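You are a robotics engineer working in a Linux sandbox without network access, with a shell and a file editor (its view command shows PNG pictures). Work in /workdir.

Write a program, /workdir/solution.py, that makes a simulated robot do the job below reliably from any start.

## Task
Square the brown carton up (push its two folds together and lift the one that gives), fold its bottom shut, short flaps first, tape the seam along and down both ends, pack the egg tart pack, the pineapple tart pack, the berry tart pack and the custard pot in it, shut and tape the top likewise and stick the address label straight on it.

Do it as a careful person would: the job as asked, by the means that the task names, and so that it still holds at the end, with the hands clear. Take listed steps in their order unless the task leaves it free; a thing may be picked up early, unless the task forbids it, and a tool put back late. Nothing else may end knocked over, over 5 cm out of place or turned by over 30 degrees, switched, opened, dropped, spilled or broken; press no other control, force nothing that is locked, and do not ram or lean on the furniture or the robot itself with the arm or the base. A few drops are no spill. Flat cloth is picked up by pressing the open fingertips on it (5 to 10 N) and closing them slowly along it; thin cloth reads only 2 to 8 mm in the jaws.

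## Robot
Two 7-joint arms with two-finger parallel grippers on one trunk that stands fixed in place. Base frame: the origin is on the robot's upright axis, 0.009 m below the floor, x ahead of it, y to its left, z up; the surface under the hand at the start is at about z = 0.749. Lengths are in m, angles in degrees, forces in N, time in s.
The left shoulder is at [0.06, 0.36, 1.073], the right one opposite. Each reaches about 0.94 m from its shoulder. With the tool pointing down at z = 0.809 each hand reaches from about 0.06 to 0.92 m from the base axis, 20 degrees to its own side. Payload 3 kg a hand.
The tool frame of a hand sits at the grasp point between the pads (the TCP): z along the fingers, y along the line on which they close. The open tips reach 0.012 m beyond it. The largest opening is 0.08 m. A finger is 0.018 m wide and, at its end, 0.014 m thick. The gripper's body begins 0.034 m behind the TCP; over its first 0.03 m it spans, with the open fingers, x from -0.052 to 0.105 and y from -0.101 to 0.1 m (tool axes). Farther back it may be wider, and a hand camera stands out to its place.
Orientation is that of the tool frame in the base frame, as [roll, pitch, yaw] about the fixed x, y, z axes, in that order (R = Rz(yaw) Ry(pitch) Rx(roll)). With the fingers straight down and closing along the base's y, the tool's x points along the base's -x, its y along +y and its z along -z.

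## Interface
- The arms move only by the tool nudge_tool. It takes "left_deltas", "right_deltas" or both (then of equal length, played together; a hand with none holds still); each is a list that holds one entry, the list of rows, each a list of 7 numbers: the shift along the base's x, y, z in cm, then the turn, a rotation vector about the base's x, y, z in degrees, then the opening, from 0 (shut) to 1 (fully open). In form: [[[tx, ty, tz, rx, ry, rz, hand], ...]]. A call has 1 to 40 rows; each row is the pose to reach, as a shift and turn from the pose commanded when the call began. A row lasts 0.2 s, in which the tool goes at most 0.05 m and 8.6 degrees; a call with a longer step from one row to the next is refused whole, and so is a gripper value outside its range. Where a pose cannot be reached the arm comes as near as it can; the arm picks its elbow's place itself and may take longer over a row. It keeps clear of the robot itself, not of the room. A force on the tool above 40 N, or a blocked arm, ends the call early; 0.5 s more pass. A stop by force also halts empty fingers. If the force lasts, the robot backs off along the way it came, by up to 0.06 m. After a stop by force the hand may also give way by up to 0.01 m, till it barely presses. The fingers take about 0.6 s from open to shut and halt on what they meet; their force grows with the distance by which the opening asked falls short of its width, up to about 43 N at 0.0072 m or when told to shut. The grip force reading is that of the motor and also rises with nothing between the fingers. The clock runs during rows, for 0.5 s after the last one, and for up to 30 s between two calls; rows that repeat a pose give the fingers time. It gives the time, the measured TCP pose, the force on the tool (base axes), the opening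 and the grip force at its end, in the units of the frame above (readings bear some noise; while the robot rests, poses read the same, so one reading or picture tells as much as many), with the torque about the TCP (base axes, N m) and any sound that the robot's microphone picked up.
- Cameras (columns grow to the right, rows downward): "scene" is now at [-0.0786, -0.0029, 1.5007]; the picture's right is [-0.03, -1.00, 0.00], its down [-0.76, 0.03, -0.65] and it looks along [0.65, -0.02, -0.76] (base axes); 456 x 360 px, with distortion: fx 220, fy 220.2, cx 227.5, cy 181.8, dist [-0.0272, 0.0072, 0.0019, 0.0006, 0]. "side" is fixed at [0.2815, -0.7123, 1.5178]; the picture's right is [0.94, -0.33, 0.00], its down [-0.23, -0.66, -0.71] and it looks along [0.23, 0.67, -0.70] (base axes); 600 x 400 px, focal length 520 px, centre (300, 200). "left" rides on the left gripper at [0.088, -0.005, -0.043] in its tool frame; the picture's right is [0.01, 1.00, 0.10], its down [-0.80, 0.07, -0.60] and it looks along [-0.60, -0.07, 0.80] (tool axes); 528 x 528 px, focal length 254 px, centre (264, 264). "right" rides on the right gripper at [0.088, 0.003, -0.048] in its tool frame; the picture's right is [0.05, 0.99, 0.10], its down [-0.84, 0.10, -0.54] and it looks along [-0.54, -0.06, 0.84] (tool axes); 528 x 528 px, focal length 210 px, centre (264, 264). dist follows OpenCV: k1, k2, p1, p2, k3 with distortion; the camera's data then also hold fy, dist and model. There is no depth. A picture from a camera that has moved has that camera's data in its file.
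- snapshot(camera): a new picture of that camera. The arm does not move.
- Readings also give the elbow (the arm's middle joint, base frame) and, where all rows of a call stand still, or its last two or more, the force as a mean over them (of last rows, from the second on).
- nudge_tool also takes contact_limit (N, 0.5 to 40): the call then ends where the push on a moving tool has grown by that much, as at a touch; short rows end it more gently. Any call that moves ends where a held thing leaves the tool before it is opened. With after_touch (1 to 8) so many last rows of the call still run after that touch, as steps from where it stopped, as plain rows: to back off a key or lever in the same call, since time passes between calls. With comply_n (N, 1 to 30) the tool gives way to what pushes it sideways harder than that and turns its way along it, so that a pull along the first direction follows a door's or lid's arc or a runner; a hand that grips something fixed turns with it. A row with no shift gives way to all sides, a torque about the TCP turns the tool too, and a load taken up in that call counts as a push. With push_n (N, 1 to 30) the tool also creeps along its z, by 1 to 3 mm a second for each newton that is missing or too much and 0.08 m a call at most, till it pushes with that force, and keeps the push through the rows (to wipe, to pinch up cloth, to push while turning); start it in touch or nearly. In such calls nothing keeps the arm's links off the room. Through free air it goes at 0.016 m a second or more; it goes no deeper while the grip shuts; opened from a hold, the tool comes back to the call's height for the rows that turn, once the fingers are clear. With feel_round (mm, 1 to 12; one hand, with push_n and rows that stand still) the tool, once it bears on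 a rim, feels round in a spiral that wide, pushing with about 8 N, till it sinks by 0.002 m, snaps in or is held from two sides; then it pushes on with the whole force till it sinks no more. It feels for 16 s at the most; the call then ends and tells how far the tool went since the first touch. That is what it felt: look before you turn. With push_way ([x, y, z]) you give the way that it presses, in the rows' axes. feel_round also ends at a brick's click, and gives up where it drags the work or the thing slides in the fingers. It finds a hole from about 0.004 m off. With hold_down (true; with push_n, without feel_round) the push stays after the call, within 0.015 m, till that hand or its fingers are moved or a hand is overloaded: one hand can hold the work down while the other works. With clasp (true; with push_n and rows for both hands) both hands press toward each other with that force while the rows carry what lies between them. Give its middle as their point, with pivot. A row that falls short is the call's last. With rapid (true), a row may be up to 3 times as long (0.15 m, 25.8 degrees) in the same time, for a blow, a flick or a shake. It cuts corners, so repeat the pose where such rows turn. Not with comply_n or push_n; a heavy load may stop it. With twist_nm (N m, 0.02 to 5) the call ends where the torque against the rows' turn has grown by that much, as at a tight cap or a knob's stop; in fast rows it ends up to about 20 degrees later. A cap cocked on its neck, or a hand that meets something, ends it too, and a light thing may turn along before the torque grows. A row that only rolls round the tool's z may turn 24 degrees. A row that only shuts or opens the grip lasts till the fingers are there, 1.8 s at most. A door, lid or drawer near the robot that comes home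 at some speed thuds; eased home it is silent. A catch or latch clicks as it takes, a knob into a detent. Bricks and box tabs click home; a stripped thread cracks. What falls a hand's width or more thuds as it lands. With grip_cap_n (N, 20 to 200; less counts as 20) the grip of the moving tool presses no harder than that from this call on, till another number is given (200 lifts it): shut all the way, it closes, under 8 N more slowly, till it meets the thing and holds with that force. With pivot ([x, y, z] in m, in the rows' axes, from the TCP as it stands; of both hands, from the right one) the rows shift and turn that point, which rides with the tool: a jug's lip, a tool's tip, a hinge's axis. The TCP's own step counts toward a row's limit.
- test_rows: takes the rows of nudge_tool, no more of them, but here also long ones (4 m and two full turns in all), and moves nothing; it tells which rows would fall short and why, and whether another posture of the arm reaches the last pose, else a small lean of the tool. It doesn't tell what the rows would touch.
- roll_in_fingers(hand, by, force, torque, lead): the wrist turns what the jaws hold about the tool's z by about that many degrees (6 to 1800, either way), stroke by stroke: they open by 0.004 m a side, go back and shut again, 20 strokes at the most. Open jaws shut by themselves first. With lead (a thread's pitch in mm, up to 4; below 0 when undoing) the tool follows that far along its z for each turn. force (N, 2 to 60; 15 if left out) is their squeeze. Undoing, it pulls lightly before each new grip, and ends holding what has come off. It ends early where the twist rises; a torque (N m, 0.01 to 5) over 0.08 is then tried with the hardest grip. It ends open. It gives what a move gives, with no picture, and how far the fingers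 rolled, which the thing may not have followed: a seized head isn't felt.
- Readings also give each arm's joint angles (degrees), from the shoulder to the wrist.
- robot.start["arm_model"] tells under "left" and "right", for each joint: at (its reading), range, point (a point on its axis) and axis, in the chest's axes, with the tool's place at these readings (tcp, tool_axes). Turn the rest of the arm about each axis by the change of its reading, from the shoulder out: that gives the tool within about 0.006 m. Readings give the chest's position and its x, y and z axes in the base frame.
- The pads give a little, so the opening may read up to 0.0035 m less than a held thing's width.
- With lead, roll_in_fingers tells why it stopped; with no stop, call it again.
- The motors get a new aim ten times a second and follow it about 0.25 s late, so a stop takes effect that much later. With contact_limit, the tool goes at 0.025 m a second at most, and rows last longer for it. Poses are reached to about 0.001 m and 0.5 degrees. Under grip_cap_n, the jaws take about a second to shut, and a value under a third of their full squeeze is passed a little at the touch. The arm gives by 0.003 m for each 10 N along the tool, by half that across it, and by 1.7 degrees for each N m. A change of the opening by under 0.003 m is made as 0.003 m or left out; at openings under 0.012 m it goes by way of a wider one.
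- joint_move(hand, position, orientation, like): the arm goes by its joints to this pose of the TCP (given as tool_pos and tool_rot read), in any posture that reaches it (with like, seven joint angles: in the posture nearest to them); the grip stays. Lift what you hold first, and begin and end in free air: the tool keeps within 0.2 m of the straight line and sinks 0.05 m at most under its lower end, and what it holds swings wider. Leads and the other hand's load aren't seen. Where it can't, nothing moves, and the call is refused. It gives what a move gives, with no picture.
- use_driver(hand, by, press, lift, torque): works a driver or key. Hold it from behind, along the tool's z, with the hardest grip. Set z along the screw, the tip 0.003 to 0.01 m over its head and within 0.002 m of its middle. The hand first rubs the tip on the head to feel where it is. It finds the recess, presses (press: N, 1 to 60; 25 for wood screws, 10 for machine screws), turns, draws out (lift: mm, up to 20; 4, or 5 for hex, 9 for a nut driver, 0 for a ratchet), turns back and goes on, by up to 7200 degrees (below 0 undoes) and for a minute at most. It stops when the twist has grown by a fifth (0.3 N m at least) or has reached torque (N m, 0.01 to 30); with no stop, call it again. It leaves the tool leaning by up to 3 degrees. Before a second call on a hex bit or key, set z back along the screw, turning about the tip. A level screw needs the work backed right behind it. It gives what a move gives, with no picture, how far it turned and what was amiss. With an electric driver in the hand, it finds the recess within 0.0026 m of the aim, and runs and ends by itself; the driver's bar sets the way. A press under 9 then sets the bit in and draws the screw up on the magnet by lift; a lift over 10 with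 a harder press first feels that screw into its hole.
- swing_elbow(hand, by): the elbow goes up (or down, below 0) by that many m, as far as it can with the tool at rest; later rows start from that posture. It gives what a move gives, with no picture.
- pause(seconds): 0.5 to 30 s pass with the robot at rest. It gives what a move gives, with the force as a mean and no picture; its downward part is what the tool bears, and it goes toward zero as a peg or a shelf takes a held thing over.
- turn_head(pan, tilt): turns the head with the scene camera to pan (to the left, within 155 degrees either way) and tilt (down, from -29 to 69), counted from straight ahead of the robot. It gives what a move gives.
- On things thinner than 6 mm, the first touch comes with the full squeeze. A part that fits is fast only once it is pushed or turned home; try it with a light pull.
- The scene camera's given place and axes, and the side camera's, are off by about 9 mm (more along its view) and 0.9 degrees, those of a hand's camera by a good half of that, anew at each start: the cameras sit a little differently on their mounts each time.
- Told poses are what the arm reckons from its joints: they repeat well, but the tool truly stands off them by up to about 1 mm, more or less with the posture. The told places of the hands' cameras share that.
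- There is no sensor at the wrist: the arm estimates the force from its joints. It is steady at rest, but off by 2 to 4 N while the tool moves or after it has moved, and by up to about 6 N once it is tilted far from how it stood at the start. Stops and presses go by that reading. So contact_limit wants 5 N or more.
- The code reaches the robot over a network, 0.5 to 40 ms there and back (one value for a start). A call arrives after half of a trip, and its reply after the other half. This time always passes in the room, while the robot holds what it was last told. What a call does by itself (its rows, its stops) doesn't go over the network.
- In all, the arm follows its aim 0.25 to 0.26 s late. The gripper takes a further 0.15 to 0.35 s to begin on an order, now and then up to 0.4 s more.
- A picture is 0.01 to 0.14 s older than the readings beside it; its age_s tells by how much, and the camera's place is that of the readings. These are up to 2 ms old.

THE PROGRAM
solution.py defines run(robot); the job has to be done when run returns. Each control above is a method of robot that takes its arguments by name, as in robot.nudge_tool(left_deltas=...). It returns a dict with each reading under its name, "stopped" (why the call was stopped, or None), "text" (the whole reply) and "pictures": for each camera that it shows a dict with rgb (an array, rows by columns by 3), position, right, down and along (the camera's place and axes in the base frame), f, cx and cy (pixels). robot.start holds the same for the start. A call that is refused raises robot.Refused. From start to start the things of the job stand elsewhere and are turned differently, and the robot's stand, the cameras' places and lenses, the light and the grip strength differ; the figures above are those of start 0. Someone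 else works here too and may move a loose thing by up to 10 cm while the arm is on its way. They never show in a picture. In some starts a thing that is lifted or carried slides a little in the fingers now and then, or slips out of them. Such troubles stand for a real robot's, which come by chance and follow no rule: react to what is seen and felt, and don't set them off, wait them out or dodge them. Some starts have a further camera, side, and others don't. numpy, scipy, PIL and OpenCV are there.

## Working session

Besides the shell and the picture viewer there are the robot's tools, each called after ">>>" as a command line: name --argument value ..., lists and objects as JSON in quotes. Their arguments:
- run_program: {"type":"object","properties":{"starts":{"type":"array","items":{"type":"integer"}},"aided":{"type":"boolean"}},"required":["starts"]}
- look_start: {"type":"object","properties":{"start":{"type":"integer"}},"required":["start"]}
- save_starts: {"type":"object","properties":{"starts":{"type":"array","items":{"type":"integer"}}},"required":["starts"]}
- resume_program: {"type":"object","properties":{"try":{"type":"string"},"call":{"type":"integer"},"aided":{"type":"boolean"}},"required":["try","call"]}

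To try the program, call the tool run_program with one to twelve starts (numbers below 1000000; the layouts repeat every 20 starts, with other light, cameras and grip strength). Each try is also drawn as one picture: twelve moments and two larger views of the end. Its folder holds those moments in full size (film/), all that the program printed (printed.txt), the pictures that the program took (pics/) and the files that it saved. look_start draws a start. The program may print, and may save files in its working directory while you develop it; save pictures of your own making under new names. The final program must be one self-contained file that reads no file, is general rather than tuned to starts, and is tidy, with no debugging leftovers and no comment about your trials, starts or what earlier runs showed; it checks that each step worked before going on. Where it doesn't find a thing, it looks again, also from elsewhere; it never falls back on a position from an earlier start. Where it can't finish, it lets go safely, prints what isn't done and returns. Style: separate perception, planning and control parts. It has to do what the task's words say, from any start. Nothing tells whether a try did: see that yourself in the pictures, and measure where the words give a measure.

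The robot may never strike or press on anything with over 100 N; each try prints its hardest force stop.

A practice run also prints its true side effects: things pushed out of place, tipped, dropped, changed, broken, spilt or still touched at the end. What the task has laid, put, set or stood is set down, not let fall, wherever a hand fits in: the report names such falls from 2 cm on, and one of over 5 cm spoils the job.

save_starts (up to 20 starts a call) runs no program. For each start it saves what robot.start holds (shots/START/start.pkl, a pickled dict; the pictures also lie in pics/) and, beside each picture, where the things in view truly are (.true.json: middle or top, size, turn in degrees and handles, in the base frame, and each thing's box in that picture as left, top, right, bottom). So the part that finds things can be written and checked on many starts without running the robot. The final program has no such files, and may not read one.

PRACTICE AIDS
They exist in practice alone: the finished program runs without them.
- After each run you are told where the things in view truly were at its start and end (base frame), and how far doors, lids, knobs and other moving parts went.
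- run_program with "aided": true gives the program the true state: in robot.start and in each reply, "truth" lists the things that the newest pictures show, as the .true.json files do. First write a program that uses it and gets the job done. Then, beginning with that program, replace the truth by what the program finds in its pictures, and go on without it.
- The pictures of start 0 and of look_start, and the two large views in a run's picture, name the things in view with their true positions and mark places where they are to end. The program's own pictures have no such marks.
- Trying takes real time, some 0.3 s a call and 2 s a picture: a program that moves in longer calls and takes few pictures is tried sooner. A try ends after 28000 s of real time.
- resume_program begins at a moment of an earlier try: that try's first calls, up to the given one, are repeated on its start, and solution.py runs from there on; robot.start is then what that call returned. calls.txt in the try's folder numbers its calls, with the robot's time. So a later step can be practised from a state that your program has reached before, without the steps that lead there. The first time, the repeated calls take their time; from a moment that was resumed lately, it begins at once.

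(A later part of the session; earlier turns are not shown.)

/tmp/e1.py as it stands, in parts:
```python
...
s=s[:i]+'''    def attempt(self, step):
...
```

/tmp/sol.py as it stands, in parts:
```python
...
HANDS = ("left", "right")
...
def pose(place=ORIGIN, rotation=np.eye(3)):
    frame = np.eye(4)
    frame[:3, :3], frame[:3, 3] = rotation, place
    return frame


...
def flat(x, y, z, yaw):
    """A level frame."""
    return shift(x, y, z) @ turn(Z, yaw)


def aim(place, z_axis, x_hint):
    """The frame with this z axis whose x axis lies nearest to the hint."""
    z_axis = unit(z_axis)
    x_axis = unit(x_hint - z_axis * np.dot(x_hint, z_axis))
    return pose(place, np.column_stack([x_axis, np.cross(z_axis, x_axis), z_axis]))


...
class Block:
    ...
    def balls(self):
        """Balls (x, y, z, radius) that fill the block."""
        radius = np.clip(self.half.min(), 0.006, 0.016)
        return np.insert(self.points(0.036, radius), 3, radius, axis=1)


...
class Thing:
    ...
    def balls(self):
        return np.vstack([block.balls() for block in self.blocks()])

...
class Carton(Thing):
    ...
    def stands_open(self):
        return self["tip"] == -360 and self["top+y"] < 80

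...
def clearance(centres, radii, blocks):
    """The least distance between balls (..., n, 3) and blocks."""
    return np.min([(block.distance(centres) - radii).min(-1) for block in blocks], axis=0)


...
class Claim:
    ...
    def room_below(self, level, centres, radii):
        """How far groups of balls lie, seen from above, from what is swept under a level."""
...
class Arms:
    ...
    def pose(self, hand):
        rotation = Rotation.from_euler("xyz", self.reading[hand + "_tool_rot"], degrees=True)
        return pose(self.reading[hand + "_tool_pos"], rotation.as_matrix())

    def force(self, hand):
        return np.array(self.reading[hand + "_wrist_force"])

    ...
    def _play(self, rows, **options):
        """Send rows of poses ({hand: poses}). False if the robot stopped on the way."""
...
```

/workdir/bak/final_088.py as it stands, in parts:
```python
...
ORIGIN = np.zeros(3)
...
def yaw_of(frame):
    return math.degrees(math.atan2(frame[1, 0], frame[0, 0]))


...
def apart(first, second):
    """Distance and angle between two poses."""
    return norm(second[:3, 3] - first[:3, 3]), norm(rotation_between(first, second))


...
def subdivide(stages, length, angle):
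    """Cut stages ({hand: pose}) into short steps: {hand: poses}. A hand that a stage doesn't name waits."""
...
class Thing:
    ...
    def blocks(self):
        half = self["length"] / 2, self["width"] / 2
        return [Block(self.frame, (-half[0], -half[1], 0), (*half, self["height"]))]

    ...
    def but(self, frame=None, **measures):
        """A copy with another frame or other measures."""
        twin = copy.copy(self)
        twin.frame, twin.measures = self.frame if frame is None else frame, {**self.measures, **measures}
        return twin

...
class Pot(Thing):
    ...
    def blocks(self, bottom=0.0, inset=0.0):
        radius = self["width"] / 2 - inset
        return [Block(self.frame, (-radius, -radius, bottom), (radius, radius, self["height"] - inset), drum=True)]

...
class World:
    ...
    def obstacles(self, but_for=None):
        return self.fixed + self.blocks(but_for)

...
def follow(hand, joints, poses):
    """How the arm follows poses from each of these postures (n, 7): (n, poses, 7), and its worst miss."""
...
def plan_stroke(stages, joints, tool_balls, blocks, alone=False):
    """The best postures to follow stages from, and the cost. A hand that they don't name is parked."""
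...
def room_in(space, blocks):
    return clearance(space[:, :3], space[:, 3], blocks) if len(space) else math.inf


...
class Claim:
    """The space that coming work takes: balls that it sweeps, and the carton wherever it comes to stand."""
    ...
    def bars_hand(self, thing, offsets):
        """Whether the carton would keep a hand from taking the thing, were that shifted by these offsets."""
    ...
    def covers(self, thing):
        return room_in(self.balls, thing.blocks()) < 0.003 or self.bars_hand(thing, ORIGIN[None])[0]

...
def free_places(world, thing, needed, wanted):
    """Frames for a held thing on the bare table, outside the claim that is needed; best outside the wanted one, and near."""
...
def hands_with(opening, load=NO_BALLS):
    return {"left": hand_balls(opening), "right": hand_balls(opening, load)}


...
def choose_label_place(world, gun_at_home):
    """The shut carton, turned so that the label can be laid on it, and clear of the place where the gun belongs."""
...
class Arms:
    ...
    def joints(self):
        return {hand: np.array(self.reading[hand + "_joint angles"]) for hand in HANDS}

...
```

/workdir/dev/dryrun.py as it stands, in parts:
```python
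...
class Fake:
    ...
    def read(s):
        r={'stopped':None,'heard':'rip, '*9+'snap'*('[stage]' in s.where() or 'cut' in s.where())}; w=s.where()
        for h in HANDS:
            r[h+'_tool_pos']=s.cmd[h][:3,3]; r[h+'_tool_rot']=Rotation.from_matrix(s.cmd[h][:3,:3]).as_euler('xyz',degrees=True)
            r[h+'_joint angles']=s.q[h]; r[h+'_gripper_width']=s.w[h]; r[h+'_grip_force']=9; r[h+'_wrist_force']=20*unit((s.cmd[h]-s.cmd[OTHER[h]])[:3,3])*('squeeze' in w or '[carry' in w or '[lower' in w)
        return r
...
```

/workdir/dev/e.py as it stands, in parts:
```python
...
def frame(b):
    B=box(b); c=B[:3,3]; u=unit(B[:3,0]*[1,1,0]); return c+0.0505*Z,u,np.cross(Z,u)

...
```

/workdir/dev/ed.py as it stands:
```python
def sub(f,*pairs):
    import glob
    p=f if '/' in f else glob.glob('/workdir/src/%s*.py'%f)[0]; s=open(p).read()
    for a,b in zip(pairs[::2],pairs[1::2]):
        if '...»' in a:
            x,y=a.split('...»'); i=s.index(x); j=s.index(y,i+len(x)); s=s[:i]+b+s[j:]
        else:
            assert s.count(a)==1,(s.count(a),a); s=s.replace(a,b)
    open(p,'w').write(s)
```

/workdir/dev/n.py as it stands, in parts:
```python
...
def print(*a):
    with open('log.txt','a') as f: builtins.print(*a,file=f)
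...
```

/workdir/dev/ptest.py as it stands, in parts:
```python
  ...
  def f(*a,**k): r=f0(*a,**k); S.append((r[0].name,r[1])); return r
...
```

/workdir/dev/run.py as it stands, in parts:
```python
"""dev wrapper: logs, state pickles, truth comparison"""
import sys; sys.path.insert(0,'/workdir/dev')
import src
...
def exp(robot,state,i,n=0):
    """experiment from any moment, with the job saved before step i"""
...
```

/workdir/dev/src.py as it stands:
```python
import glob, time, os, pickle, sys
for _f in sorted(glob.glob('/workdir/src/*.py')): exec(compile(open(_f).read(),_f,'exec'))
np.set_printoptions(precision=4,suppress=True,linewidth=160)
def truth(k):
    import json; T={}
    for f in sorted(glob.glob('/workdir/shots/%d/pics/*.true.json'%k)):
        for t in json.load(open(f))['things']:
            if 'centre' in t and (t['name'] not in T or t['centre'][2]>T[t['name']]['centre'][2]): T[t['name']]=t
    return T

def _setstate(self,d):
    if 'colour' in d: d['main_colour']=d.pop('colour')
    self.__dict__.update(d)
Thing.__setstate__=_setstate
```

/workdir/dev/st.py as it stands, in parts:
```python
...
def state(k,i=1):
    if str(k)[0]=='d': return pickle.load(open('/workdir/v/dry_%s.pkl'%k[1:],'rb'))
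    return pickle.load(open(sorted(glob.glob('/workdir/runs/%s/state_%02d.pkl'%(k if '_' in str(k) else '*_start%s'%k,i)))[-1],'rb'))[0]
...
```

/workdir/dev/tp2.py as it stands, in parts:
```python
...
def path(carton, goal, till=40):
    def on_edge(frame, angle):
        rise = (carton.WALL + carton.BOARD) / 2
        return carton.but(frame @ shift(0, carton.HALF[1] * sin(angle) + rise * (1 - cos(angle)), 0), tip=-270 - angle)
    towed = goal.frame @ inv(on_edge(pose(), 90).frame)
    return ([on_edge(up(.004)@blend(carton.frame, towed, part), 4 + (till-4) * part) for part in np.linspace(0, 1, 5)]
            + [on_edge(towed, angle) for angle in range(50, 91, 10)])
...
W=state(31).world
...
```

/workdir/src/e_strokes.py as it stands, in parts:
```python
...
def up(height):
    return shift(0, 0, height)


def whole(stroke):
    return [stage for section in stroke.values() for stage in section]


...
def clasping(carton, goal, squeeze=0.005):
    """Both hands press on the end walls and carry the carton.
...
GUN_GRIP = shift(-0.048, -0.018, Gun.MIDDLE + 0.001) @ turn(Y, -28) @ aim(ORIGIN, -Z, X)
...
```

View /workdir/v/m.png

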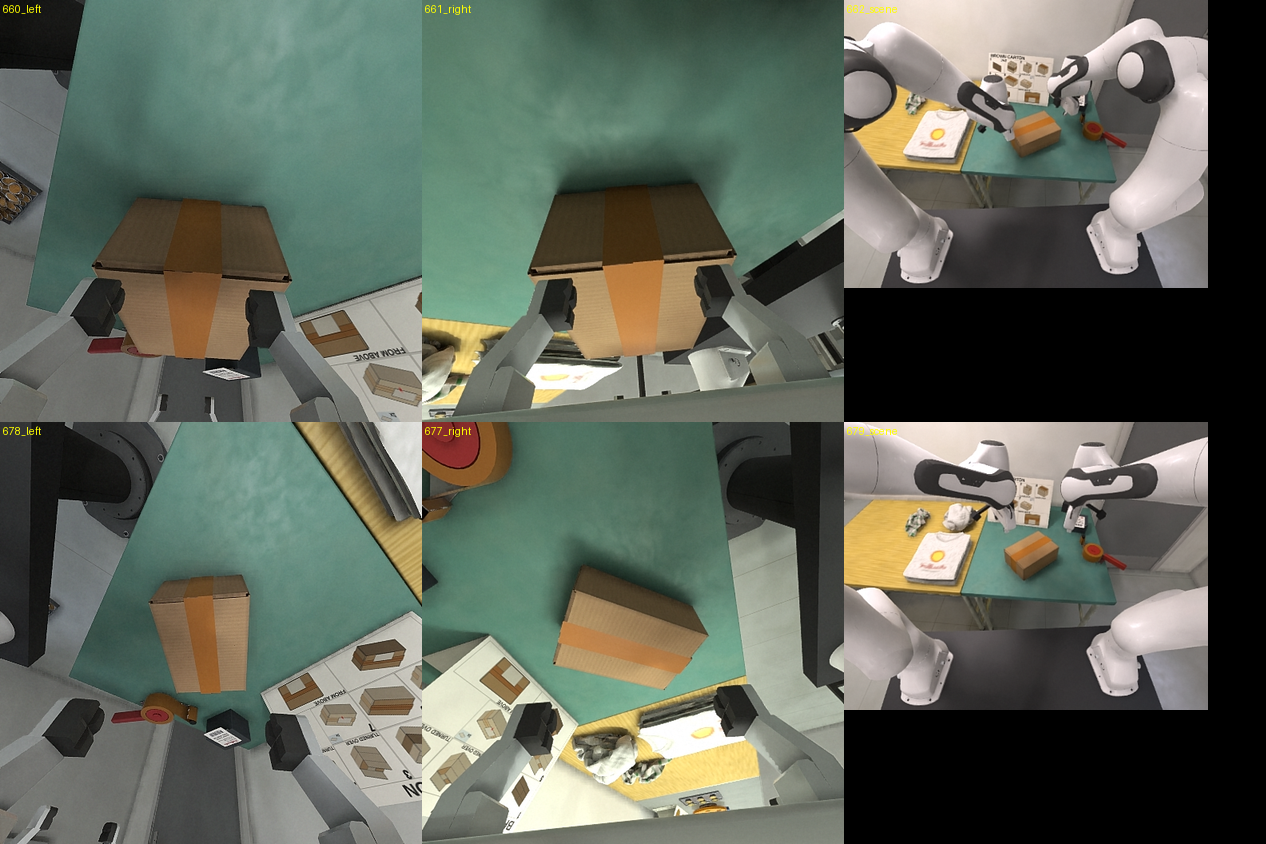

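```bash
cd /workdir && sed -n 1,95p src/e_ways.py; sed -n '/^def hands_with/,$p' src/e_ways.py; sed -n '/^def clasping/,/^def [a-z_]*(/p' src/e_strokes.py; sed -n '/^def rate_postures/,/^def [a-z_]*(/p' src/d_planning.py
cat > solution.py <<'EOF'
import numpy as np
def run(robot):
    r=robot.start
    for k,v in r.items():
        if k.startswith(('left','right','stopped')) and 'elbow' not in k: print(k,v)
    for t in r.get('truth',[]):
        if t['name']=='brown carton': print(t['centre'],t.get('yaw'),t.get('tilt'))
EOF
```

```text
# ======================================================================================
# Planning: where to work, how to take hold, and where to set things aside
# ======================================================================================

WORK_PLACE = flat(0.548, -0.078, 0, -64)    # the middle of the region in which both arms reach all round a carton
EASY_STRETCH = 0.825                        # further from its shoulder, an arm cannot reach over the carton
WRIST_BALLS = np.array([(0, 0, -back, 0.05) for back in (0.142, 0.192, 0.242)])


def swept(stroke, tool_balls, cartons=()):
    """The space near the table that the hands pass through and that these cartons take, as balls."""
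    space = np.vstack([carry_balls(frame, np.vstack([tool_balls[hand], WRIST_BALLS]))
                       for hand, poses in subdivide(whole(stroke), 0.015, 8).items() for frame in poses]
                      + [carton.balls() for carton in cartons])
    return space[space[:, 2] - space[:, 3] < 1.03]


def room_in(space, blocks):
    return clearance(space[:, :3], space[:, 3], blocks) if len(space) else math.inf


def stretch_to(places):
    """How far places lie, seen from above, from the nearer shoulder."""
    return np.min([norm((places - shoulder)[:, :2], axis=1) for shoulder in SHOULDER.values()], axis=0)


class Claim:
    """The space that coming work takes: balls that it sweeps, and the carton wherever it comes to stand."""

    def __init__(self, balls=NO_BALLS, cartons=()):
        self.balls, self.blocks = balls, [block for carton in cartons for block in carton.blocks()]

    def bars_hand(self, thing, offsets):
        """Whether the carton would keep a hand from taking the thing, were that shifted by these offsets."""
        if not self.blocks:
            return np.zeros(len(offsets), bool)
        balls = hand_balls(opening_for(thing), WRIST_BALLS)
        hands = [np.vstack([carry_balls(up(height) @ thing.frame @ grip, balls) for height in (0, 0.07)])
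                 for grip in list(filter(fit_for_packing, grips(thing)[:8])) or grips(thing)[:1]]
        cramped = [clearance(offsets[:, None] + hand[:, :3], hand[:, 3], self.blocks) < 0.011 for hand in hands]
        return np.all(cramped, axis=0) | (stretch_to(offsets + thing.frame[:3, 3]) > EASY_STRETCH)

    def covers(self, thing):
        return room_in(self.balls, thing.blocks()) < 0.003 or self.bars_hand(thing, ORIGIN[None])[0]

    def room_below(self, level, centres, radii):
        """How far groups of balls lie, seen from above, from what is swept under a level."""
        free = np.ones(TABLE_GRID.shape[:2], bool)
        free[-1, -1] = False
        for x, y, _, radius in self.balls[self.balls[:, 2] - self.balls[:, 3] < level]:
            free &= np.hypot(TABLE_GRID[..., 0] - x, TABLE_GRID[..., 1] - y) > radius
        cells = np.moveaxis(centres - TABLE_GRID[0, 0], -1, 0)[:2] / CELL
        return (ndimage.map_coordinates(ndimage.distance_transform_edt(free) * CELL, cells, order=1) - radii).min(-1)


def ways_to_rest(thing, grip):
    """The frames over the origin in which a thing that is held so may be set down, each with the turn that it takes."""
    yaw, rest = yaw_of(thing.frame), thing.rests()[0]
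    if isinstance(thing, Gun):
        return [(turn(Z, option), abs(wrap(option - yaw))) for option in range(-45, 61, 15)]
    if not fit_for_standing(grip):    # it is laid down again, with its lid toward the robot
        yaw, rest = -90, thing.rests()[1]
    elif grip[2, 2] > -cos(35):       # the hand is to lean toward the robot
        yaw = -math.degrees(math.atan2(grip[1, 2], grip[0, 2]))
    return [(turn(Z, yaw + more) @ rest, abs(more)) for more in range(-90, 90, 30)]


def free_places(world, thing, needed, wanted):
    """Frames for a held thing on the bare table, outside the claim that is needed; best outside the wanted one, and near."""
    spots = TABLE_GRID[::2, ::2].reshape(-1, 3) + world.height * Z
    spots, rated = spots[(spots[:, 0] > 0.3) & (spots[:, 0] < 0.9)], []
    for rest, turning in ways_to_rest(thing, dict(world.held.values())[thing]):
        turned = thing.but(rest)
        centres, radii = turned.balls()[:, :3], turned.balls()[:, 3]
        level = world.height + (centres[:, 2] + radii).max() + 0.012
        cells = spots[world.table.distance(spots[:, None] + centres[centres[:, 2] - radii < 0.01] - 0.3 * Z).max(1) < -0.02]
        balls = cells[:, None] + centres, radii
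        leeway, elbow_room = needed.room_below(level, *balls), clearance(*balls, world.obstacles(thing)[1:])
        unwanted = (wanted.room_below(level, *balls) < 0.015) | wanted.bars_hand(turned, cells)
        stretch = stretch_to(cells)
        costs = (norm(cells - thing.frame[:3, 3], axis=1) + turning / 900 + unwanted
                 + 0.7 * shortfall(elbow_room, 0.05) + 2 * shortfall(leeway, 0.025) + 0.3 * (cells[:, 0] > 0.82)
                 + shortfall(stretch - 0.3, 0.15) + shortfall(EASY_STRETCH - stretch, 0.04))
        free = (leeway > 0.01) & (elbow_room > 0.012) & ~needed.bars_hand(turned, cells)
        rated += [(cost, shift(cell) @ rest) for cost, cell in zip(costs[free], cells[free])]
    return [frame for _, frame in sorted(rated, key=lambda option: option[0])]


def hands_with(opening, load=NO_BALLS):
    return {"left": hand_balls(opening), "right": hand_balls(opening, load)}


def difficulty(stroke, tool_balls, obstacles, cartons=()):
    """How hard a stroke is to reach, and to keep clear of the obstacles on the table (under 1 is feasible)."""
    tightness = shortfall(room_in(swept(stroke, tool_balls, cartons), obstacles[1:]), 0.02)
def hands_with(opening, load=NO_BALLS):
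    return {"left": hand_balls(opening), "right": hand_balls(opening, load)}


def difficulty(stroke, tool_balls, obstacles, cartons=()):
    """How hard a stroke is to reach, and to keep clear of the obstacles on the table (under 1 is feasible)."""
    tightness = shortfall(room_in(swept(stroke, tool_balls, cartons), obstacles[1:]), 0.02)
    return tightness if tightness >= 1 else max(tightness, plan_stroke(whole(stroke), AT_REST, tool_balls, obstacles)[1])


def shutting_work(frame):
    """The strokes that need most reach and room while the carton stands in a frame: (stroke, tool balls, cartons)."""
    with_gun = hands_with(0.03, Gun().but(inv(GUN_GRIP)).balls())
    taped = Carton().but(frame, tip=-180).bent("bottom", x=90, y=90)
    upright = taped.but(tip=-360).bent("top", y=-60)
    rolls = {"first": clasping(taped.but(tip=-90), taped)["leave"], "second": clasping(taped, taped.but(tip=-270))["near"]}
    return [(rolls, hands_with(0.04), []), (taping(taped), with_gun, [taped]), (taping(upright), with_gun, []),
            (splaying(upright), hands_with(0.06), [upright]), (folding_longs(upright, -62, True), hands_with(0.02), [])]


def turning_work(lying_frame, frame):
    """The same for rolling it, when it lies on its side in another frame."""
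    tube = Carton().but(lying_frame)
    taped = tube.but(frame, tip=-180).bent("bottom", x=90, y=90)
    return [(clasping(start, goal), hands_with(0.04), carry_path(start, goal, 0)[::3])
            for start, goal in ((tube, tube.but(frame, tip=-180)), (taped, taped.but(lying_frame, tip=-270)))]


def tipping_work(lying_frame, frame):
    lying = Carton().but(lying_frame, tip=-270).bent("bottom", x=90, y=90)
    upright = lying.but(frame, tip=-360)
    return [(tipping(lying, upright), hands_with(0.04), tipping_path(lying, upright)[::3]),
            (clasping(lying, lying), hands_with(0.06), [])]


def easiest_place(world, work_in, near, yaws=(0,)):
    """A frame close to a given one in which some work is easy enough, or else the best there is."""
    best = math.inf, near
    for x, y, yaw in sorted(itertools.product((0, 0.015, -0.015, -0.03), (0, -0.02, 0.02, -0.04, -0.06), yaws),
                            key=lambda option: norm(np.array(option) * (1, 1, 0.002))):
        frame = near @ flat(x, y, 0, yaw)
        cost = shortfall(-world.table.distance(at(frame, 0, 0, -0.3)) - 0.08, 0.06)
        for stroke, balls, cartons in work_in(frame):
            if cost < best[0]:
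                cost = max(cost, difficulty(stroke, balls, world.fixed + world.label.blocks(), cartons))
        if cost < best[0] - 0.03:
            best = cost, frame
        if cost < 0.55:
            break
    return best[1]


def choose_work_places(world):
    """Where the carton is to stand, where to lie, from where to be tipped up, and the claim of the work there."""
    standing = easiest_place(world, shutting_work, up(world.height) @ WORK_PLACE)
    lying = easiest_place(world, lambda frame: turning_work(frame, standing), standing @ shift(0, 0.03, 0), (0, -10, -20))
    tipped = easiest_place(world, lambda frame: tipping_work(frame, standing), lying, (0, 10, 20))
    work = shutting_work(standing) + turning_work(lying, standing) + tipping_work(tipped, standing)
    claim = Claim(np.vstack([swept(*part) for part in work]), [cartons[0] for *_, cartons in work if cartons])
    return standing, lying, tipped, claim


def choose_grip(world, thing, joints, obstacles):
    """The free hand, grip and opening with which a thing is best taken from between obstacles, or None."""
    options, candidates = [], grips(thing)
    for (rank, grip), opening in itertools.product(enumerate(candidates), opening_for(thing) - np.array([0, 0.006])):
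        way_up = [up(height) @ thing.frame @ grip for height in (0, 0.015, 0.04, 0.09)]
        room = path_clearance(way_up, hand_balls(opening, WRIST_BALLS), obstacles)
        if room > 0.001:
            awkward = (rank / len(candidates) + 0.8 * (not fit_for_packing(grip)) + (not fit_for_standing(grip))
                       + 30 * (opening_for(thing) - opening))
            options.append((shortfall(room, 0.007) + awkward, grip, opening))
    best = 9, None
    for cost, grip, opening in sorted(options, key=lambda option: option[0]):
        for hand in ["right"] if thing is world.gun else HANDS:
            if cost < best[0] and hand not in world.held:
                stages = whole(setting_down(hand, thing.frame @ grip))
                reach = plan_stroke(stages, joints, hands_with(opening), world.obstacles(), alone=True)[1]
                if reach < 0.9 and cost + reach < best[0]:
                    best = cost + reach, (hand, grip, opening)
    return best[1]


def label_spot(carton, heading):
    """On the near long flap, the label's long side along the seam."""
    return carton.deck() @ shift(0, -0.037, 0) @ turn(Z, 0 if heading > 0 else 180)


def choose_label_hold(world, carton):
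    """The hold on the label, and the hand's slope at the feeder, with the carton standing so; or None."""
    obstacles = [block for block in world.fixed if block is not world.feeder]
    for limit, square, slope, side, camera_side in itertools.product((0.5, 0.9), (90, 75, 60), (28, 42), (1, -1), (-1, 1)):
        hold = side * square, side * camera_side
        peel = peeling(world.label, hold, slope)
        if (room_in(swept(peel, {"right": PALM_BALLS}), [world.feeder]) > 0.004
                and difficulty(peel, hands_with(0.04), obstacles + carton.blocks()) < limit
                and difficulty(sticking(label_spot(carton, hold[0]), hold, 10), hands_with(0.03), obstacles) < limit):
            return hold, slope
    return None


def choose_label_place(world, gun_at_home):
    """The shut carton, turned so that the label can be laid on it, and clear of the place where the gun belongs."""
    gun_space = np.vstack([gun_at_home.balls(), swept(setting_down("right", gun_at_home.frame @ GUN_GRIP), hands_with(0.05))])
    options = []
    for x, y, yaw in itertools.product((0.56, 0.52, 0.6, 0.48), (-0.05, -0.01, 0.03, 0.07), (-22, -10, -34)):
        goal = world.carton.but(flat(x, y, world.height, yaw))
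        if room_in(gun_space, goal.blocks()) > 0.012:
            options.append((norm([x - 0.56, y + 0.04, (yaw + 22) / 400]), goal))
    for _, goal in sorted(options, key=lambda option: option[0]):
        if (difficulty(clasping(world.carton, goal), hands_with(0.06), world.fixed, carry_path(world.carton, goal, 0)) < 0.7
                and choose_label_hold(world, goal)):
            return goal
    raise Trouble("there is no place to label the carton in")


def clasping(carton, goal, squeeze=0.005):
    """Both hands press on the end walls and carry the carton.

    They point down, unless flaps stand in their way or they are to roll it by a quarter turn. Where level hands
    would come too low, they slope; then they find no friction, and only shove the carton over the table.
    """
    def on_wall(end, gap):
        wall = carton.deck() @ shift(end * (carton.HALF[0] + gap), 0, 0)
        if goal["tip"] != carton["tip"]:
            hold = shift(0, -0.02 if carton["tip"] % 180 else -0.04, -0.04) @ turn(X, 45)
        elif carton["tip"] % 180 == 0 and carton[carton.upper_end() + "+y"] < 80:
            hold = up(-0.03)
        else:
            return wall @ tips((0, 0, -0.03), -Z - 0.05 * end * X, end * X) @ shift(FINGER_HALF, 0, 0)
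        return wall @ hold @ tips(ORIGIN, -end * X * cos(slope) - Z * sin(slope), Z) @ shift(-FINGER_HALF, 0, 0)

    slope, lift = (30, 0) if carton.stands_open() else (8, 0.018)
    near = [moved(both(on_wall, 0.035), up(0.07)), both(on_wall, 0.015), both(on_wall, 0.006)]
    carry = along_with(both(on_wall, -squeeze), carton, carry_path(carton, goal, lift))
    off = [along_with(both(on_wall, gap), carton, [goal])[0] for gap in (0.015, 0.035)]
    return {"near": near, "squeeze": [both(on_wall, -squeeze)], "carry": carry[:-1], "lower": carry[-1:],
            "leave": [off[0], moved(off[1], up(0.07))]}


def tipping_path(carton, goal):
def rate_postures(hand, poses, now, tool_balls, blocks):
    """Postures to start a stroke in, best first: their tracks and costs (under 1 is feasible)."""
    starts = postures(hand, poses[0])
    if len(starts) < 30:
        starts = postures(hand, poses[0], 0.7)
    if not len(starts):
        return np.zeros((0, len(poses), 7)), np.zeros(0)
    tracks, miss = follow(hand, starts, poses)
    margins = np.minimum(tracks - JOINT_LOW, JOINT_HIGH - tracks)
    margins[..., 3] = np.minimum(tracks[..., 3] - 35, 2 * (JOINT_HIGH[3] - tracks[..., 3]))
    centres, radii = body_balls(hand, tracks, tool_balls)
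    links = clearance(centres[..., :ARM_LINKS, :], radii[:ARM_LINKS], blocks + ROBOT_BLOCKS).min(1)
    jerk = abs(np.diff(tracks, axis=1, prepend=tracks[:, :1])).max((1, 2))
    risks = (0.8 * shortfall(margins.min((1, 2)) - 4, 22), shortfall(links, 0.05), miss * 500, shortfall(45 - jerk, 25),
             shortfall(column_gap(centres, radii).min(1), 0.05), 0.6 * shortfall(abs(tracks[..., 5]).min(1), 40))
    costs = norm(risks, axis=0) + 0.0005 * abs(tracks[..., 1:3]).max(1).sum(1) + 0.0003 * abs(starts - now).sum(1)
    order = np.argsort(costs)
    return tracks[order], costs[order]


def plan_stroke(stages, joints, tool_balls, blocks, alone=False):
```

>>> resume_program --try "089_start3583" --call 632 --aided true

```text
start 3583: the program ran to its end; ended at 1054 s after 0 calls; force stops 0; side effects: order carton right is still touched; order carton left is still touched; picture: runs/091_start3583/film.png
truly, at the start (base frame, m): brown carton middle [0.554, -0.062, 0.74], turned -131.0 degrees; egg tart pack middle [0.592, 0.18, 0.754], turned -102.0 degrees; brown carton inside top [0.521, -0.033, 0.822], turned -131.0 degrees; pineapple tart pack middle [0.514, 0.212, 0.754], turned -107.0 degrees; berry tart pack middle [0.407, 0.103, 0.754], turned -74.0 degrees; custard pot middle [0.684, 0.147, 0.765], turned 175.0 degrees; address label middle [0.806, -0.39, 0.814], turned -107.0 degrees; folded white t-shirt middle [0.587, 0.44, 0.787], turned -96.0 degrees; folded white t-shirt middle [0.599, 0.447, 0.767], turned -95.0 degrees; folded white t-shirt middle [0.594, 0.438, 0.747], turned -97.0 degrees; brown carton back top flap middle [0.518, -0.243, 0.75], turned to 0.0 degrees (shut 90.0, open 0.0); brown carton back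 wall middle [0.449, -0.182, 0.75], turned to 178.0 degrees (shut 90.0, open 0.0); red tape gun middle [0.557, -0.41, 0.767], turned 47.0 degrees; brown carton back bottom flap middle [0.38, -0.122, 0.75], turned to 0.0 degrees (shut 90.0, open 0.0); brown carton front top flap middle [0.623, -0.122, 0.74], turned to 0.0 degrees (shut 90.0, open 0.0); brown carton left top flap middle [0.646, -0.089, 0.747], turned to 0.0 degrees (shut 90.0, open 0.0)
truly, at the end (base frame, m): brown carton middle [0.617, -0.044, 0.791], turned -65.0 degrees; egg tart pack middle [0.508, -0.001, 0.762], turned 29.0 degrees; brown carton inside top [0.543, -0.079, 0.746], turned -65.0 degrees; pineapple tart pack middle [0.583, -0.149, 0.761], turned 25.0 degrees; berry tart pack middle [0.546, -0.075, 0.758], turned 26.0 degrees; custard pot middle [0.546, -0.076, 0.801], turned -116.0 degrees; address label middle [0.806, -0.39, 0.814], turned -107.0 degrees; brown carton left wall middle [0.491, 0.03, 0.791], turned to 89.5 degrees (shut 90.0, open 0.0); brown carton right wall middle [0.595, -0.19, 0.791], turned to 89.5 degrees (shut 90.0, open 0.0); brown carton right top flap middle [0.578, -0.153, 0.838], turned to 90.0 degrees (shut 90.0, open 0.0); brown carton left top flap middle [0.509, -0.007, 0.838], turned to 90.0 degrees (shut 90.0, open 0.0); brown carton left bottom flap middle [0.509, -0.007, 0.744], turned to 89.7 degrees (shut 90.0, open 0.0); brown carton right bottom flap middle [0.578, -0.153, 0.744], turned to 89.7 degrees (shut 90.0, open 0.0); brown carton front top flap middle [0.58, -0.062, 0.841], turned to 90.3 degrees (shut 90.0, open 0.0); brown carton back top flap middle [0.506, -0.098, 0.841], turned to 90.2 degrees (shut 90.0, open 0.0); brown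 carton back wall middle [0.47, -0.116, 0.791], turned to 90.6 degrees (shut 90.0, open 0.0)
truly, parts that move: brown carton back top flap turns from 90 (shut) to 0 (open) degrees: 0 at the start, -88.5 to 90.3 on the way, 90.2 at the end; brown carton back wall turns from 90 (shut) to 0 (open) degrees: 178 at the start, 45 to 178 on the way, 90.6 at the end; brown carton back bottom flap turns from 90 (shut) to 0 (open) degrees: 0 at the start, 0 to 90.3 on the way, 90 at the end; brown carton front top flap turns from 90 (shut) to 0 (open) degrees: 0 at the start, -88.2 to 90.3 on the way, 90.3 at the end; brown carton left top flap turns from 90 (shut) to 0 (open) degrees: 0 at the start, 0 to 123.4 on the way, 90 at the end; brown carton left bottom flap turns from 90 (shut) to 0 (open) degrees: 0 at the start, 0 to 146 on the way, 89.7 at the end; brown carton front bottom flap turns from 90 (shut) to 0 (open) degrees: 0 at the start, 0 to 90.3 on the way, 90 at the end; brown carton left wall turns from 90 (shut) to 0 (open) degrees: 2 at the start, 2 to 135 on the way, 89.5 at the end
stopped None
left_tool_pos [0.4861, 0.0402, 0.8229]
left_tool_rot [-179.9, 2.2, 116.0]
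left_wrist_force [-8.0, 16.6, 1.5]
left_mean force [-7.97, 16.54, 1.41]
left_ft_torque [-0.07, -0.03, -0.17]
left_gripper_width 0.0598
left_grip_force 0.0
left_joint angles [39.7, 22.0, -2.5, 131.9, 5.0, 24.3, -31.2]
right_tool_pos [0.6018, -0.199, 0.8248]
right_tool_rot [-179.9, 2.4, -64.1]
right_wrist_force [7.1, -15.6, -1.5]
right_mean force [7.08, -15.57, -1.51]
right_ft_torque [0.04, 0.04, 0.37]
right_gripper_width 0.0601
right_grip_force 0.2
right_joint angles [15.8, 25.9, 0.5, 123.5, 4.2, 30.9, -103.3]
left joints allow a turn about the tool's z of [220.0, -190.0]
right joints allow a turn about the tool's z of [260.0, -150.0]
[0.617, -0.044, 0.791] -65.0 90
```

```bash
cd /workdir && ls runs | tail -3 && dev/mk && cmp solution.py bak/final_088.py && echo "solution.py = tested file"
cd dev && cat > /tmp/g.py <<'EOF'
from st import *
J=state('090_start3583',17); W=J.world
goal=choose_label_place(W,J.gun_at_home); s=clasping(W.carton,goal,0.008)
rows=subdivide(s['squeeze']+s['carry'],0.02,5)
for h,q in (('left',[39.7,22.0,-2.5,131.9,5.0,24.3,-31.2]),('right',[15.8,25.9,0.5,123.5,4.2,30.9,-103.3])):
    tr,miss=follow(h,np.array([q],float),rows[h]); print(h,miss); print(tr[0][::2].round().astype(int).tolist()); print(abs(np.diff(tr[0],axis=0)).max(1).round(1))
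print([(round(1000*apart(a,b)[0]),round(apart(a,b)[1],1)) for a,b in zip(rows['left'],rows['left'][1:])])
print([(round(1000*apart(a,b)[0]),round(apart(a,b)[1],1)) for a,b in zip(rows['right'],rows['right'][1:])])
print('090 posture',{h:v.round() for h,v in plan_stroke(whole(s),J.arms.joints(),hands_with(.06),W.obstacles())[0].items()})
J=state('090_start4444',7); W=J.world; g=W.gun
print('work',J.work_place[:2,3],'covers',J.work_space.covers(g),room_in(J.work_space.balls,g.blocks()),J.work_space.bars_hand(g,ORIGIN[None]))
old=g.but(J.gun_place); print('old place covers',J.work_space.covers(old),room_in(J.work_space.balls,old.blocks()),J.work_space.bars_hand(old,ORIGIN[None]))
W.held['right']=g,GUN_GRIP
F=free_places(W,g,Claim(),J.work_space); print(len(F),[(*f[:2,3].round(2).tolist(),round(yaw_of(f)),int(J.work_space.covers(g.but(f))),int(J.work_space.bars_hand(g.but(f),ORIGIN[None])[0])) for f in F[:14]])
print('not covered',sum(not J.work_space.covers(g.but(f)) for f in F),'not barred',sum(not J.work_space.bars_hand(g.but(f),ORIGIN[None])[0] for f in F))
print([(t.name[:3],t.frame[:2,3].round(2).tolist()) for t in W.goods])
for i in (7,16): c=state('090_start4444',i).world.carton; print(i,c.frame[:2,3].round(3),round(yaw_of(c.frame),1))
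EOF
python3 -c "exec(open('/tmp/g.py').read())"; sed -n '/^def carry_path/,/^def [a-z_]*(/p' ../src/e_strokes.py
```

```text
090_start7729
090_start8202
091_start3583
unused run
unused local __getitem__ measure
2294 lines; over 130: []
solution.py = tested file
left [0.]
[[40, 22, -2, 131, 5, 24, -31], [41, 20, -3, 132, 5, 26, -26], [44, 19, -5, 133, 5, 25, -18], [47, 18, -6, 134, 5, 25, -10], [49, 18, -8, 134, 5, 25, -2], [52, 18, -9, 134, 5, 25, 6], [54, 19, -10, 134, 6, 25, 14]]
[2.5 3.9 3.9 4.  4.  4.  4.  4.1 4.1 4.1 4.  4.  4. ]
right [0.]
[[16, 26, 1, 124, 5, 31, -103], [16, 25, 2, 122, 4, 34, -106], [15, 27, 3, 117, 2, 36, -111], [15, 30, 4, 113, 1, 39, -116], [15, 32, 5, 108, -1, 41, -121], [15, 35, 6, 104, -2, 43, -126], [15, 38, 8, 99, -4, 45, -130]]
[2.3 2.6 2.6 2.6 2.5 2.5 2.5 2.4 2.4 2.4 2.4 2.4 2.4]
[(18, np.float64(0.0)), (5, np.float64(3.5)), (5, np.float64(3.5)), (5, np.float64(3.5)), (5, np.float64(3.5)), (5, np.float64(3.5)), (5, np.float64(3.5)), (5, np.float64(3.5)), (5, np.float64(3.5)), (5, np.float64(3.5)), (5, np.float64(3.5)), (5, np.float64(3.5)), (5, np.float64(3.5))]
[(18, np.float64(0.0)), (10, np.float64(3.5)), (10, np.float64(3.5)), (10, np.float64(3.5)), (10, np.float64(3.5)), (10, np.float64(3.5)), (10, np.float64(3.5)), (11, np.float64(3.5)), (11, np.float64(3.5)), (11, np.float64(3.5)), (11, np.float64(3.5)), (11, np.float64(3.5)), (11, np.float64(3.5))]
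090 posture {'left': array([ 25.,   8.,   9., 139.,   0.,  31., -29.]), 'right': array([  21.,   19.,   -9.,  122.,    9.,   41., -110.])}
work [ 0.5366 -0.1002] covers True -0.013000000000000041 [ True]
old place covers True -0.01043780811912911 [False]
739 [(0.63, 0.08, -45, 1, 1), (0.63, 0.08, -30, 1, 1), (0.63, 0.1, -45, 1, 1), (0.63, 0.06, -45, 1, 1), (0.61, 0.1, -45, 1, 1), (0.65, 0.06, -45, 1, 1), (0.65, 0.04, -45, 1, 1), (0.61, 0.08, -45, 1, 1), (0.61, 0.08, -30, 1, 1), (0.65, 0.08, -45, 1, 1), (0.63, 0.1, -30, 1, 1), (0.63, 0.06, -30, 1, 1), (0.59, 0.1, -30, 1, 1), (0.61, 0.1, -30, 1, 1)]
not covered 94 not barred 480
[('egg', [0.28, 0.25]), ('pin', [0.39, 0.29]), ('ber', [0.67, 0.24]), ('cus', [0.59, 0.25])]
7 [ 0.537 -0.106] -62.0
16 [ 0.52  -0.087] -61.2
def carry_path(carton, goal, lift):
    """The carton on its way to another place and side."""
    steps = max(1, round(abs(goal["tip"] - carton["tip"]) / 10), round(apart(carton.frame, goal.frame)[1] / 10))
    return [carton.but(up(lift) @ blend(carton.frame, goal.frame, part), tip=carton["tip"] * (1 - part) + goal["tip"] * part)
            for part in np.linspace(0, 1, steps + 1)] + [goal]


def along_with(stage, carton, path):
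```

```bash
cd /workdir && cat > solution.py <<'EOF'
import sys; sys.path.insert(0,'/workdir/dev')
import run as dev
from src import *
def run(robot):
    job,A,W,snap,tr=dev.exp(robot,'090_start3583',17,632)
    l,r=A.pose('left')[:3,3],A.pose('right')[:3,3]
    W.carton.frame=flat(*((l+r)/2)[:2],W.height,math.degrees(math.atan2(*(r-l)[1::-1])))
    goal=W.carton.but(flat(0.56,-0.05,W.height,-22)); s=clasping(W.carton,goal,0.008)
    dz=l[2]-s['squeeze'][0]['left'][2,3]; W.carton.frame=up(dz)@W.carton.frame; goal.frame=up(dz)@goal.frame; s=clasping(W.carton,goal,0.008)
    A.aim.update(s['squeeze'][0]); print('dz',round(dz,4))
    rows=subdivide(s['squeeze']+s['carry'],0.02,5)
    for a,b in ((1,4),(4,5),(5,6),(6,7),(7,9),(9,14)):
        ok=A._play({h:rows[h][a:b] for h in HANDS}); t=A.robot.seen.get('brown carton',{})
        print(b-1,ok,A.force('left').round(),A.force('right').round(),A.joints()['left'].round(),t.get('centre'),t.get('yaw'))
        if not ok: snap('scene','left'); break
EOF
cd dev; grep -n "def shortfall" -A3 ../src/*.py; cat > /tmp/g.py <<'EOF'
from st import *
J=state('090_start4444',7); W=J.world; g=W.gun; W.held['right']=g,GUN_GRIP
F=free_places(W,g,Claim(),J.work_space); out=[]
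for i,f in enumerate(F):
    t=g.but(f)
    if not J.work_space.covers(t):
        B=t.balls(); out.append((i,*f[:2,3].round(2).tolist(),round(yaw_of(f)),round(1000*room_in(J.work_space.balls,t.blocks())),round(1000*J.work_space.room_below(W.height+.07,B[None,:,:3],B[:,3])[0]),round(1000*clearance(B[:,:3],B[:,3],W.obstacles(g)[1:]))))
print(sorted(out,key=lambda o:-o[5])[:10])
EOF
python3 -c "exec(open('/tmp/g.py').read())"
```

```text
../src/d_planning.py:149:def shortfall(value, wanted):
../src/d_planning.py-150-    """0 where a margin is as large as wanted, 1 where it is used up, and growing from there."""
../src/d_planning.py-151-    return np.maximum(1 - value / wanted, 0) ** 2
../src/d_planning.py-152-
[(490, 0.31, -0.14, -45, 9, 13, 58), (549, 0.31, -0.16, -45, 12, 2, 67), (502, 0.31, -0.14, -30, 3, -3, 51), (681, 0.31, -0.26, -45, 10, -6, 114), (584, 0.31, -0.18, -45, 9, -8, 77), (557, 0.31, -0.16, -30, 8, -12, 61), (658, 0.31, -0.24, -45, 7, -14, 105), (474, 0.31, 0.12, -45, 3, -16, 26), (534, 0.33, -0.18, -45, 6, -16, 59), (545, 0.35, -0.22, -45, 5, -16, 60)]
```

>>> resume_program --try "089_start3583" --call 632 --aided true

```text
start 3583: the program ran to its end; ended at 1060 s after 6 calls; force stops 0; side effects: order carton right is still touched; order carton left is still touched; picture: runs/092_start3583/film.png
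truly, at the start (base frame, m): brown carton middle [0.554, -0.062, 0.74], turned -131.0 degrees; egg tart pack middle [0.592, 0.18, 0.754], turned -102.0 degrees; brown carton inside top [0.521, -0.033, 0.822], turned -131.0 degrees; pineapple tart pack middle [0.514, 0.212, 0.754], turned -107.0 degrees; berry tart pack middle [0.407, 0.103, 0.754], turned -74.0 degrees; custard pot middle [0.684, 0.147, 0.765], turned 175.0 degrees; address label middle [0.806, -0.39, 0.814], turned -107.0 degrees; folded white t-shirt middle [0.587, 0.44, 0.787], turned -96.0 degrees; folded white t-shirt middle [0.599, 0.447, 0.767], turned -95.0 degrees; folded white t-shirt middle [0.594, 0.438, 0.747], turned -97.0 degrees; brown carton back top flap middle [0.518, -0.243, 0.75], turned to 0.0 degrees (shut 90.0, open 0.0); brown carton back wall middle [0.449, -0.182, 0.75], turned to 178.0 degrees (shut 90.0, open 0.0); red tape gun middle [0.557, -0.41, 0.767], turned 47.0 degrees; brown carton back bottom flap middle [0.38, -0.122, 0.75], turned to 0.0 degrees (shut 90.0, open 0.0); brown carton front top flap middle [0.623, -0.122, 0.74], turned to 0.0 degrees (shut 90.0, open 0.0); brown carton left top flap middle [0.646, -0.089, 0.747], turned to 0.0 degrees (shut 90.0, open 0.0)
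truly, at the end (base frame, m): brown carton middle [0.589, 0.022, 0.791], turned -23.0 degrees; address label middle [0.806, -0.39, 0.814], turned -107.0 degrees; brown carton left wall middle [0.446, -0.007, 0.792], turned to 89.5 degrees (shut 90.0, open 0.0); brown carton left top flap middle [0.484, -0.022, 0.839], turned to 90.0 degrees (shut 90.0, open 0.0); brown carton right top flap middle [0.634, -0.085, 0.839], turned to 90.0 degrees (shut 90.0, open 0.0); brown carton right wall middle [0.671, -0.1, 0.792], turned to 89.5 degrees (shut 90.0, open 0.0); brown carton left bottom flap middle [0.483, -0.022, 0.745], turned to 89.7 degrees (shut 90.0, open 0.0); brown carton front top flap middle [0.574, -0.015, 0.842], turned to 90.3 degrees (shut 90.0, open 0.0); brown carton back top flap middle [0.544, -0.091, 0.843], turned to 90.2 degrees (shut 90.0, open 0.0); brown carton back wall middle [0.528, -0.129, 0.793], turned to 90.6 degrees (shut 90.0, open 0.0); carton leaflet middle [0.964, -0.012, 0.871], turned -102.0 degrees; label feeder middle [0.831, -0.398, 0.776], turned -107.0 degrees; red tape gun middle [0.554, -0.46, 0.767], turned 45.0 degrees
truly, parts that move: brown carton back top flap turns from 90 (shut) to 0 (open) degrees: 0 at the start, 0 to 90.2 on the way, 90.2 at the end; brown carton back wall turns from 90 (shut) to 0 (open) degrees: 178 at the start, 90.6 to 178 on the way, 90.6 at the end; brown carton back bottom flap turns from 90 (shut) to 0 (open) degrees: 0 at the start, 0 to 0 on the way, 0 at the end; brown carton front top flap turns from 90 (shut) to 0 (open) degrees: 0 at the start, 0 to 90.3 on the way, 90.3 at the end; brown carton left top flap turns from 90 (shut) to 0 (open) degrees: 0 at the start, 0 to 90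 on the way, 90 at the end; brown carton left wall turns from 90 (shut) to 0 (open) degrees: 89.5 at the start, 89.5 to 89.5 on the way, 89.5 at the end; brown carton right wall turns from 90 (shut) to 0 (open) degrees: 89.5 at the start, 89.5 to 89.5 on the way, 89.5 at the end; brown carton right top flap turns from 90 (shut) to 0 (open) degrees: 90 at the start, 90 to 90 on the way, 90 at the end
dz -0.0018
3 True [-10.  16.  -2.] [  8. -17.  -1.] [ 42.  19.  -4. 133.   5.  26. -23.] [0.613, -0.032, 0.791] -58.0
4 True [-10.  11.  -0.] [  8. -14.  -1.] [ 43.  19.  -5. 134.   5.  26. -19.] [0.612, -0.026, 0.791] -54.0
5 True [-12.  14.  -2.] [ 12. -15.  -1.] [ 45.  18.  -5. 135.   5.  25. -14.] [0.61, -0.019, 0.791] -50.0
6 True [-13.  11.  -3.] [ 12. -12.  -1.] [ 46.  18.  -6. 135.   4.  25. -10.] [0.608, -0.013, 0.791] -47.0
8 True [-14.  12.  -2.] [ 12. -12.  -1.] [ 49.  18.  -7. 135.   5.  25.  -2.] [0.604, -0.002, 0.791] -40.0
13 True [-16.   6.  -2.] [15. -7. -2.] [ 55.  19. -10. 134.   5.  26.  19.] [0.589, 0.022, 0.791] -23.0
```

```bash
cd /workdir && cp bak/final_088.py solution.py
```

```text
(no output)
```

```bash
cd /workdir && dev/lg 090_start7729 10 10 110 | head -14; cd dev && cat > /tmp/e1.py <<'EOF'
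from ed import sub
sub('e_w','''        unwanted = (wanted.room_below(level, *balls) < 0.015) | wanted.bars_hand(turned, cells)
''','''        unwanted = (wanted.room_below(level, *balls) < 0.015) + 2 * wanted.bars_hand(turned, cells)
''')
sub('e_s','''    slope, lift = (30, 0) if carton.stands_open() else (8, 0.018)
''','''    slope, lift = (30, 0) if carton.stands_open() else (8, 0.018 if carton["tip"] % 360 else 0.008)
''')
EOF
python3 -c "exec(open('/tmp/e1.py').read())"; cat > /tmp/g.py <<'EOF'
from st import *
J=state('090_start4444',7); W=J.world; g=W.gun; W.held['right']=g,GUN_GRIP
F=free_places(W,g,Claim(),J.work_space); print([(*f[:2,3].round(2).tolist(),round(yaw_of(f)),int(J.work_space.covers(g.but(f))),int(J.work_space.bars_hand(g.but(f),ORIGIN[None])[0])) for f in F[:6]])
EOF
python3 -c "exec(open('/tmp/g.py').read())"; cat dr; tail -22 dryrun.py | cut -c1-200
```

```text
== 10 pack item 1 of 4 @349 t618 (836s)
 still#356 egg tart 0.97 off 0 err -0.5,-0.1,0.1 
 .357 feel_way([near]) L[2,-1,1] w65.1g1 ftf-50 !{'stopped': 'row 13 (left hand): touch'}
!! Trouble: a move was cut short (stopped in row 13 (left hand): the force on the tool changed by as much as w
 .359 withdraw(hand) L[0,1,-2] w64.9 ftf-50 
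 .363 world.carton = eyes.locate(world.c L[0,-2,0] w80.1 R[1,1,0] w80.1 ktf-51 ftf-50 
 see#367 carton rls 0.68 moved 1 err -0.6,1.3,0.8 
 see#367 carton rls 0.67 0.16 0.22 0.67 moved 0 err -0.6,1.3,0.8 
 see#377 berry tar lrs 0.62 moved 1 err 0.1,-0.3,-0.4 
 see#377 berry tar lrs 0.62 0.62 0.31 0.27 moved 0 err 0.1,-0.3,-0.4 
 see#383 custard p lrs 0.89 moved 30 err 0.1,-0.9,-0.0 
 still#390 egg tart 0.97 off 1 err -0.5,-0.1,0.1 
 .391 feel_way([near]) L[0,2,0] w64.9 ftf-50 
 still#393 egg tart 0.97 off 1 err -0.5,-0.1,0.1 
[(0.65, 0.12, -45, 1, 0), (0.59, 0.12, -45, 1, 0), (0.47, 0.14, 0, 1, 0), (0.53, 0.14, -15, 1, 0), (0.53, 0.12, -15, 1, 0), (0.45, 0.16, 0, 1, 0)]
#!/bin/bash
# dev/dr starts... : offline dry runs, 2 at a time
cd /workdir/dev; export OMP_NUM_THREADS=1 OPENBLAS_NUM_THREADS=1; printf "%s\n" "$@" | xargs -P2 -n1 python3 dryrun.py 2>&1 | tail -40 | cut -c1-700
def set_down(s,t,f,*a,**k): s.cur=t; s.arms.robot.notes.append('>'+t.name[:3]); return s0_(s,t,f,*a,**k)
Worker.take,Worker.set_down=take,set_down
def dry(name,first=1):
    old,_,T=pickle.load(open('/workdir/runs/%s/state_%02d.pkl'%(name,first),'rb')); t0=time.time()
    class R: start=old.arms.reading
    job=Job(R); 
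    for k,v in vars(job.world).items(): vars(old.world).setdefault(k,v)
    vars(job).update(vars(old)); job.arms.robot=F=Fake(job); job.cur=None; out=name
    if first==1 and not os.environ.get('KEEP'): 
        job.eyes.survey=lambda:0; job.survey(); del job.eyes.survey; out+=' W%s L%s%.0f'%((1000*at(inv(WORK_PLACE),job.work_place[:3,3])[:2]).round(),(1000*at(inv(job.work_place),job.lying_place[:3,3]
    for i,(n,step) in enumerate(job.steps()+[('clear',job.clear_up)]):
        if i>=first:
            t1=time.time()
            try: step()
            except Trouble as e: F.notes.append('TROUBLE %s <%s>'%(e,' '.join(f.name for f in traceback.extract_tb(e.__traceback__)[1:]))); i=-i
            if time.time()-t1>12: F.notes.append('%ds'%(time.time()-t1))
            if F.notes: out+=' |%d '%abs(i)+' '.join(dict.fromkeys(F.notes)); F.notes=[]
            if i<0: break
    print(out,'t%d (%ds)'%(F.t,time.time()-t0),flush=True); job.arms.robot=None; pickle.dump(job,open('/workdir/v/dry_%s.pkl'%name.split('start')[1],'wb'))
if __name__=='__main__':
    for a in sys.argv[1:]:
        a=a.split(':'); dry(a[0] if '_' in a[0] else sorted(glob.glob('/workdir/runs/*_start%s/state_01.pkl'%a[0]))[-1].split('/')[-2],*map(int,a[1:]))
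```

```bash
cd /workdir && cmp solution.py bak/final_088.py && echo "solution.py = tested file"; dev/mk /tmp/new.py >/dev/null; diff bak/final_088.py /tmp/new.py; timeout 560 dev/dr 4444 7729 6131 1506 25 35 38 36
```

```text
solution.py = tested file
1117c1117
<     slope, lift = (30, 0) if carton.stands_open() else (8, 0.018)
---
>     slope, lift = (30, 0) if carton.stands_open() else (8, 0.018 if carton["tip"] % 360 else 0.008)
1422c1422
<         unwanted = (wanted.room_below(level, *balls) < 0.015) | wanted.bars_hand(turned, cells)
---
>         unwanted = (wanted.room_below(level, *balls) < 0.015) + 2 * wanted.bars_hand(turned, cells)
090_start4444 W[ 15. -20.] L[ 0. 30.]-74 T0,-74 |2 >ber |3 >tap |6 >tap |7 >tap |16 >tap |19 >tap t852 (67s)
090_start7729 W[ 15. -20.] L[-15.  30.]-64 T0,-64 |1 >tap |2 >egg >cus 31s |6 >tap |16 >tap |18 >tap |19 >tap t899 (93s)
090_start6131 W[ 15. -20.] L[ 0. 30.]-64 T0,-64 |1 >tap >cus 22s |6 >tap |16 >tap |19 >tap t805 (65s)
090_start1506 W[ 15. -20.] L[ 0. 30.]-64 T0,-64 |1 >tap >egg >cus 35s |2 >ber |6 >tap |16 >tap |19 >tap t869 (92s)
079_start25 W[ 15. -40.] L[ 0. 30.]-74 T0,-74 |1 >tap >egg 15s |2 >tap |6 >tap |16 >tap |19 >tap t848 (81s)
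072_start35 W[0. 0.] L[ 0. 30.]-74 T0,-74 |1 >tap |2 >egg |6 >tap |7 >tap |16 >tap |19 >tap t838 (66s)
079_start38 W[-15. -40.] L[-15.  30.]-84 T0,-64 |1 >tap >egg 15s |6 >tap |7 >tap |16 >tap |19 >tap t872 (75s)
079_start36 W[0. 0.] L[-30.  50.]-64 T0,-64 |1 >tap >pin >ber >cus 44s |6 >tap |16 >tap |18 >tap |19 >tap t897 (102s)
```

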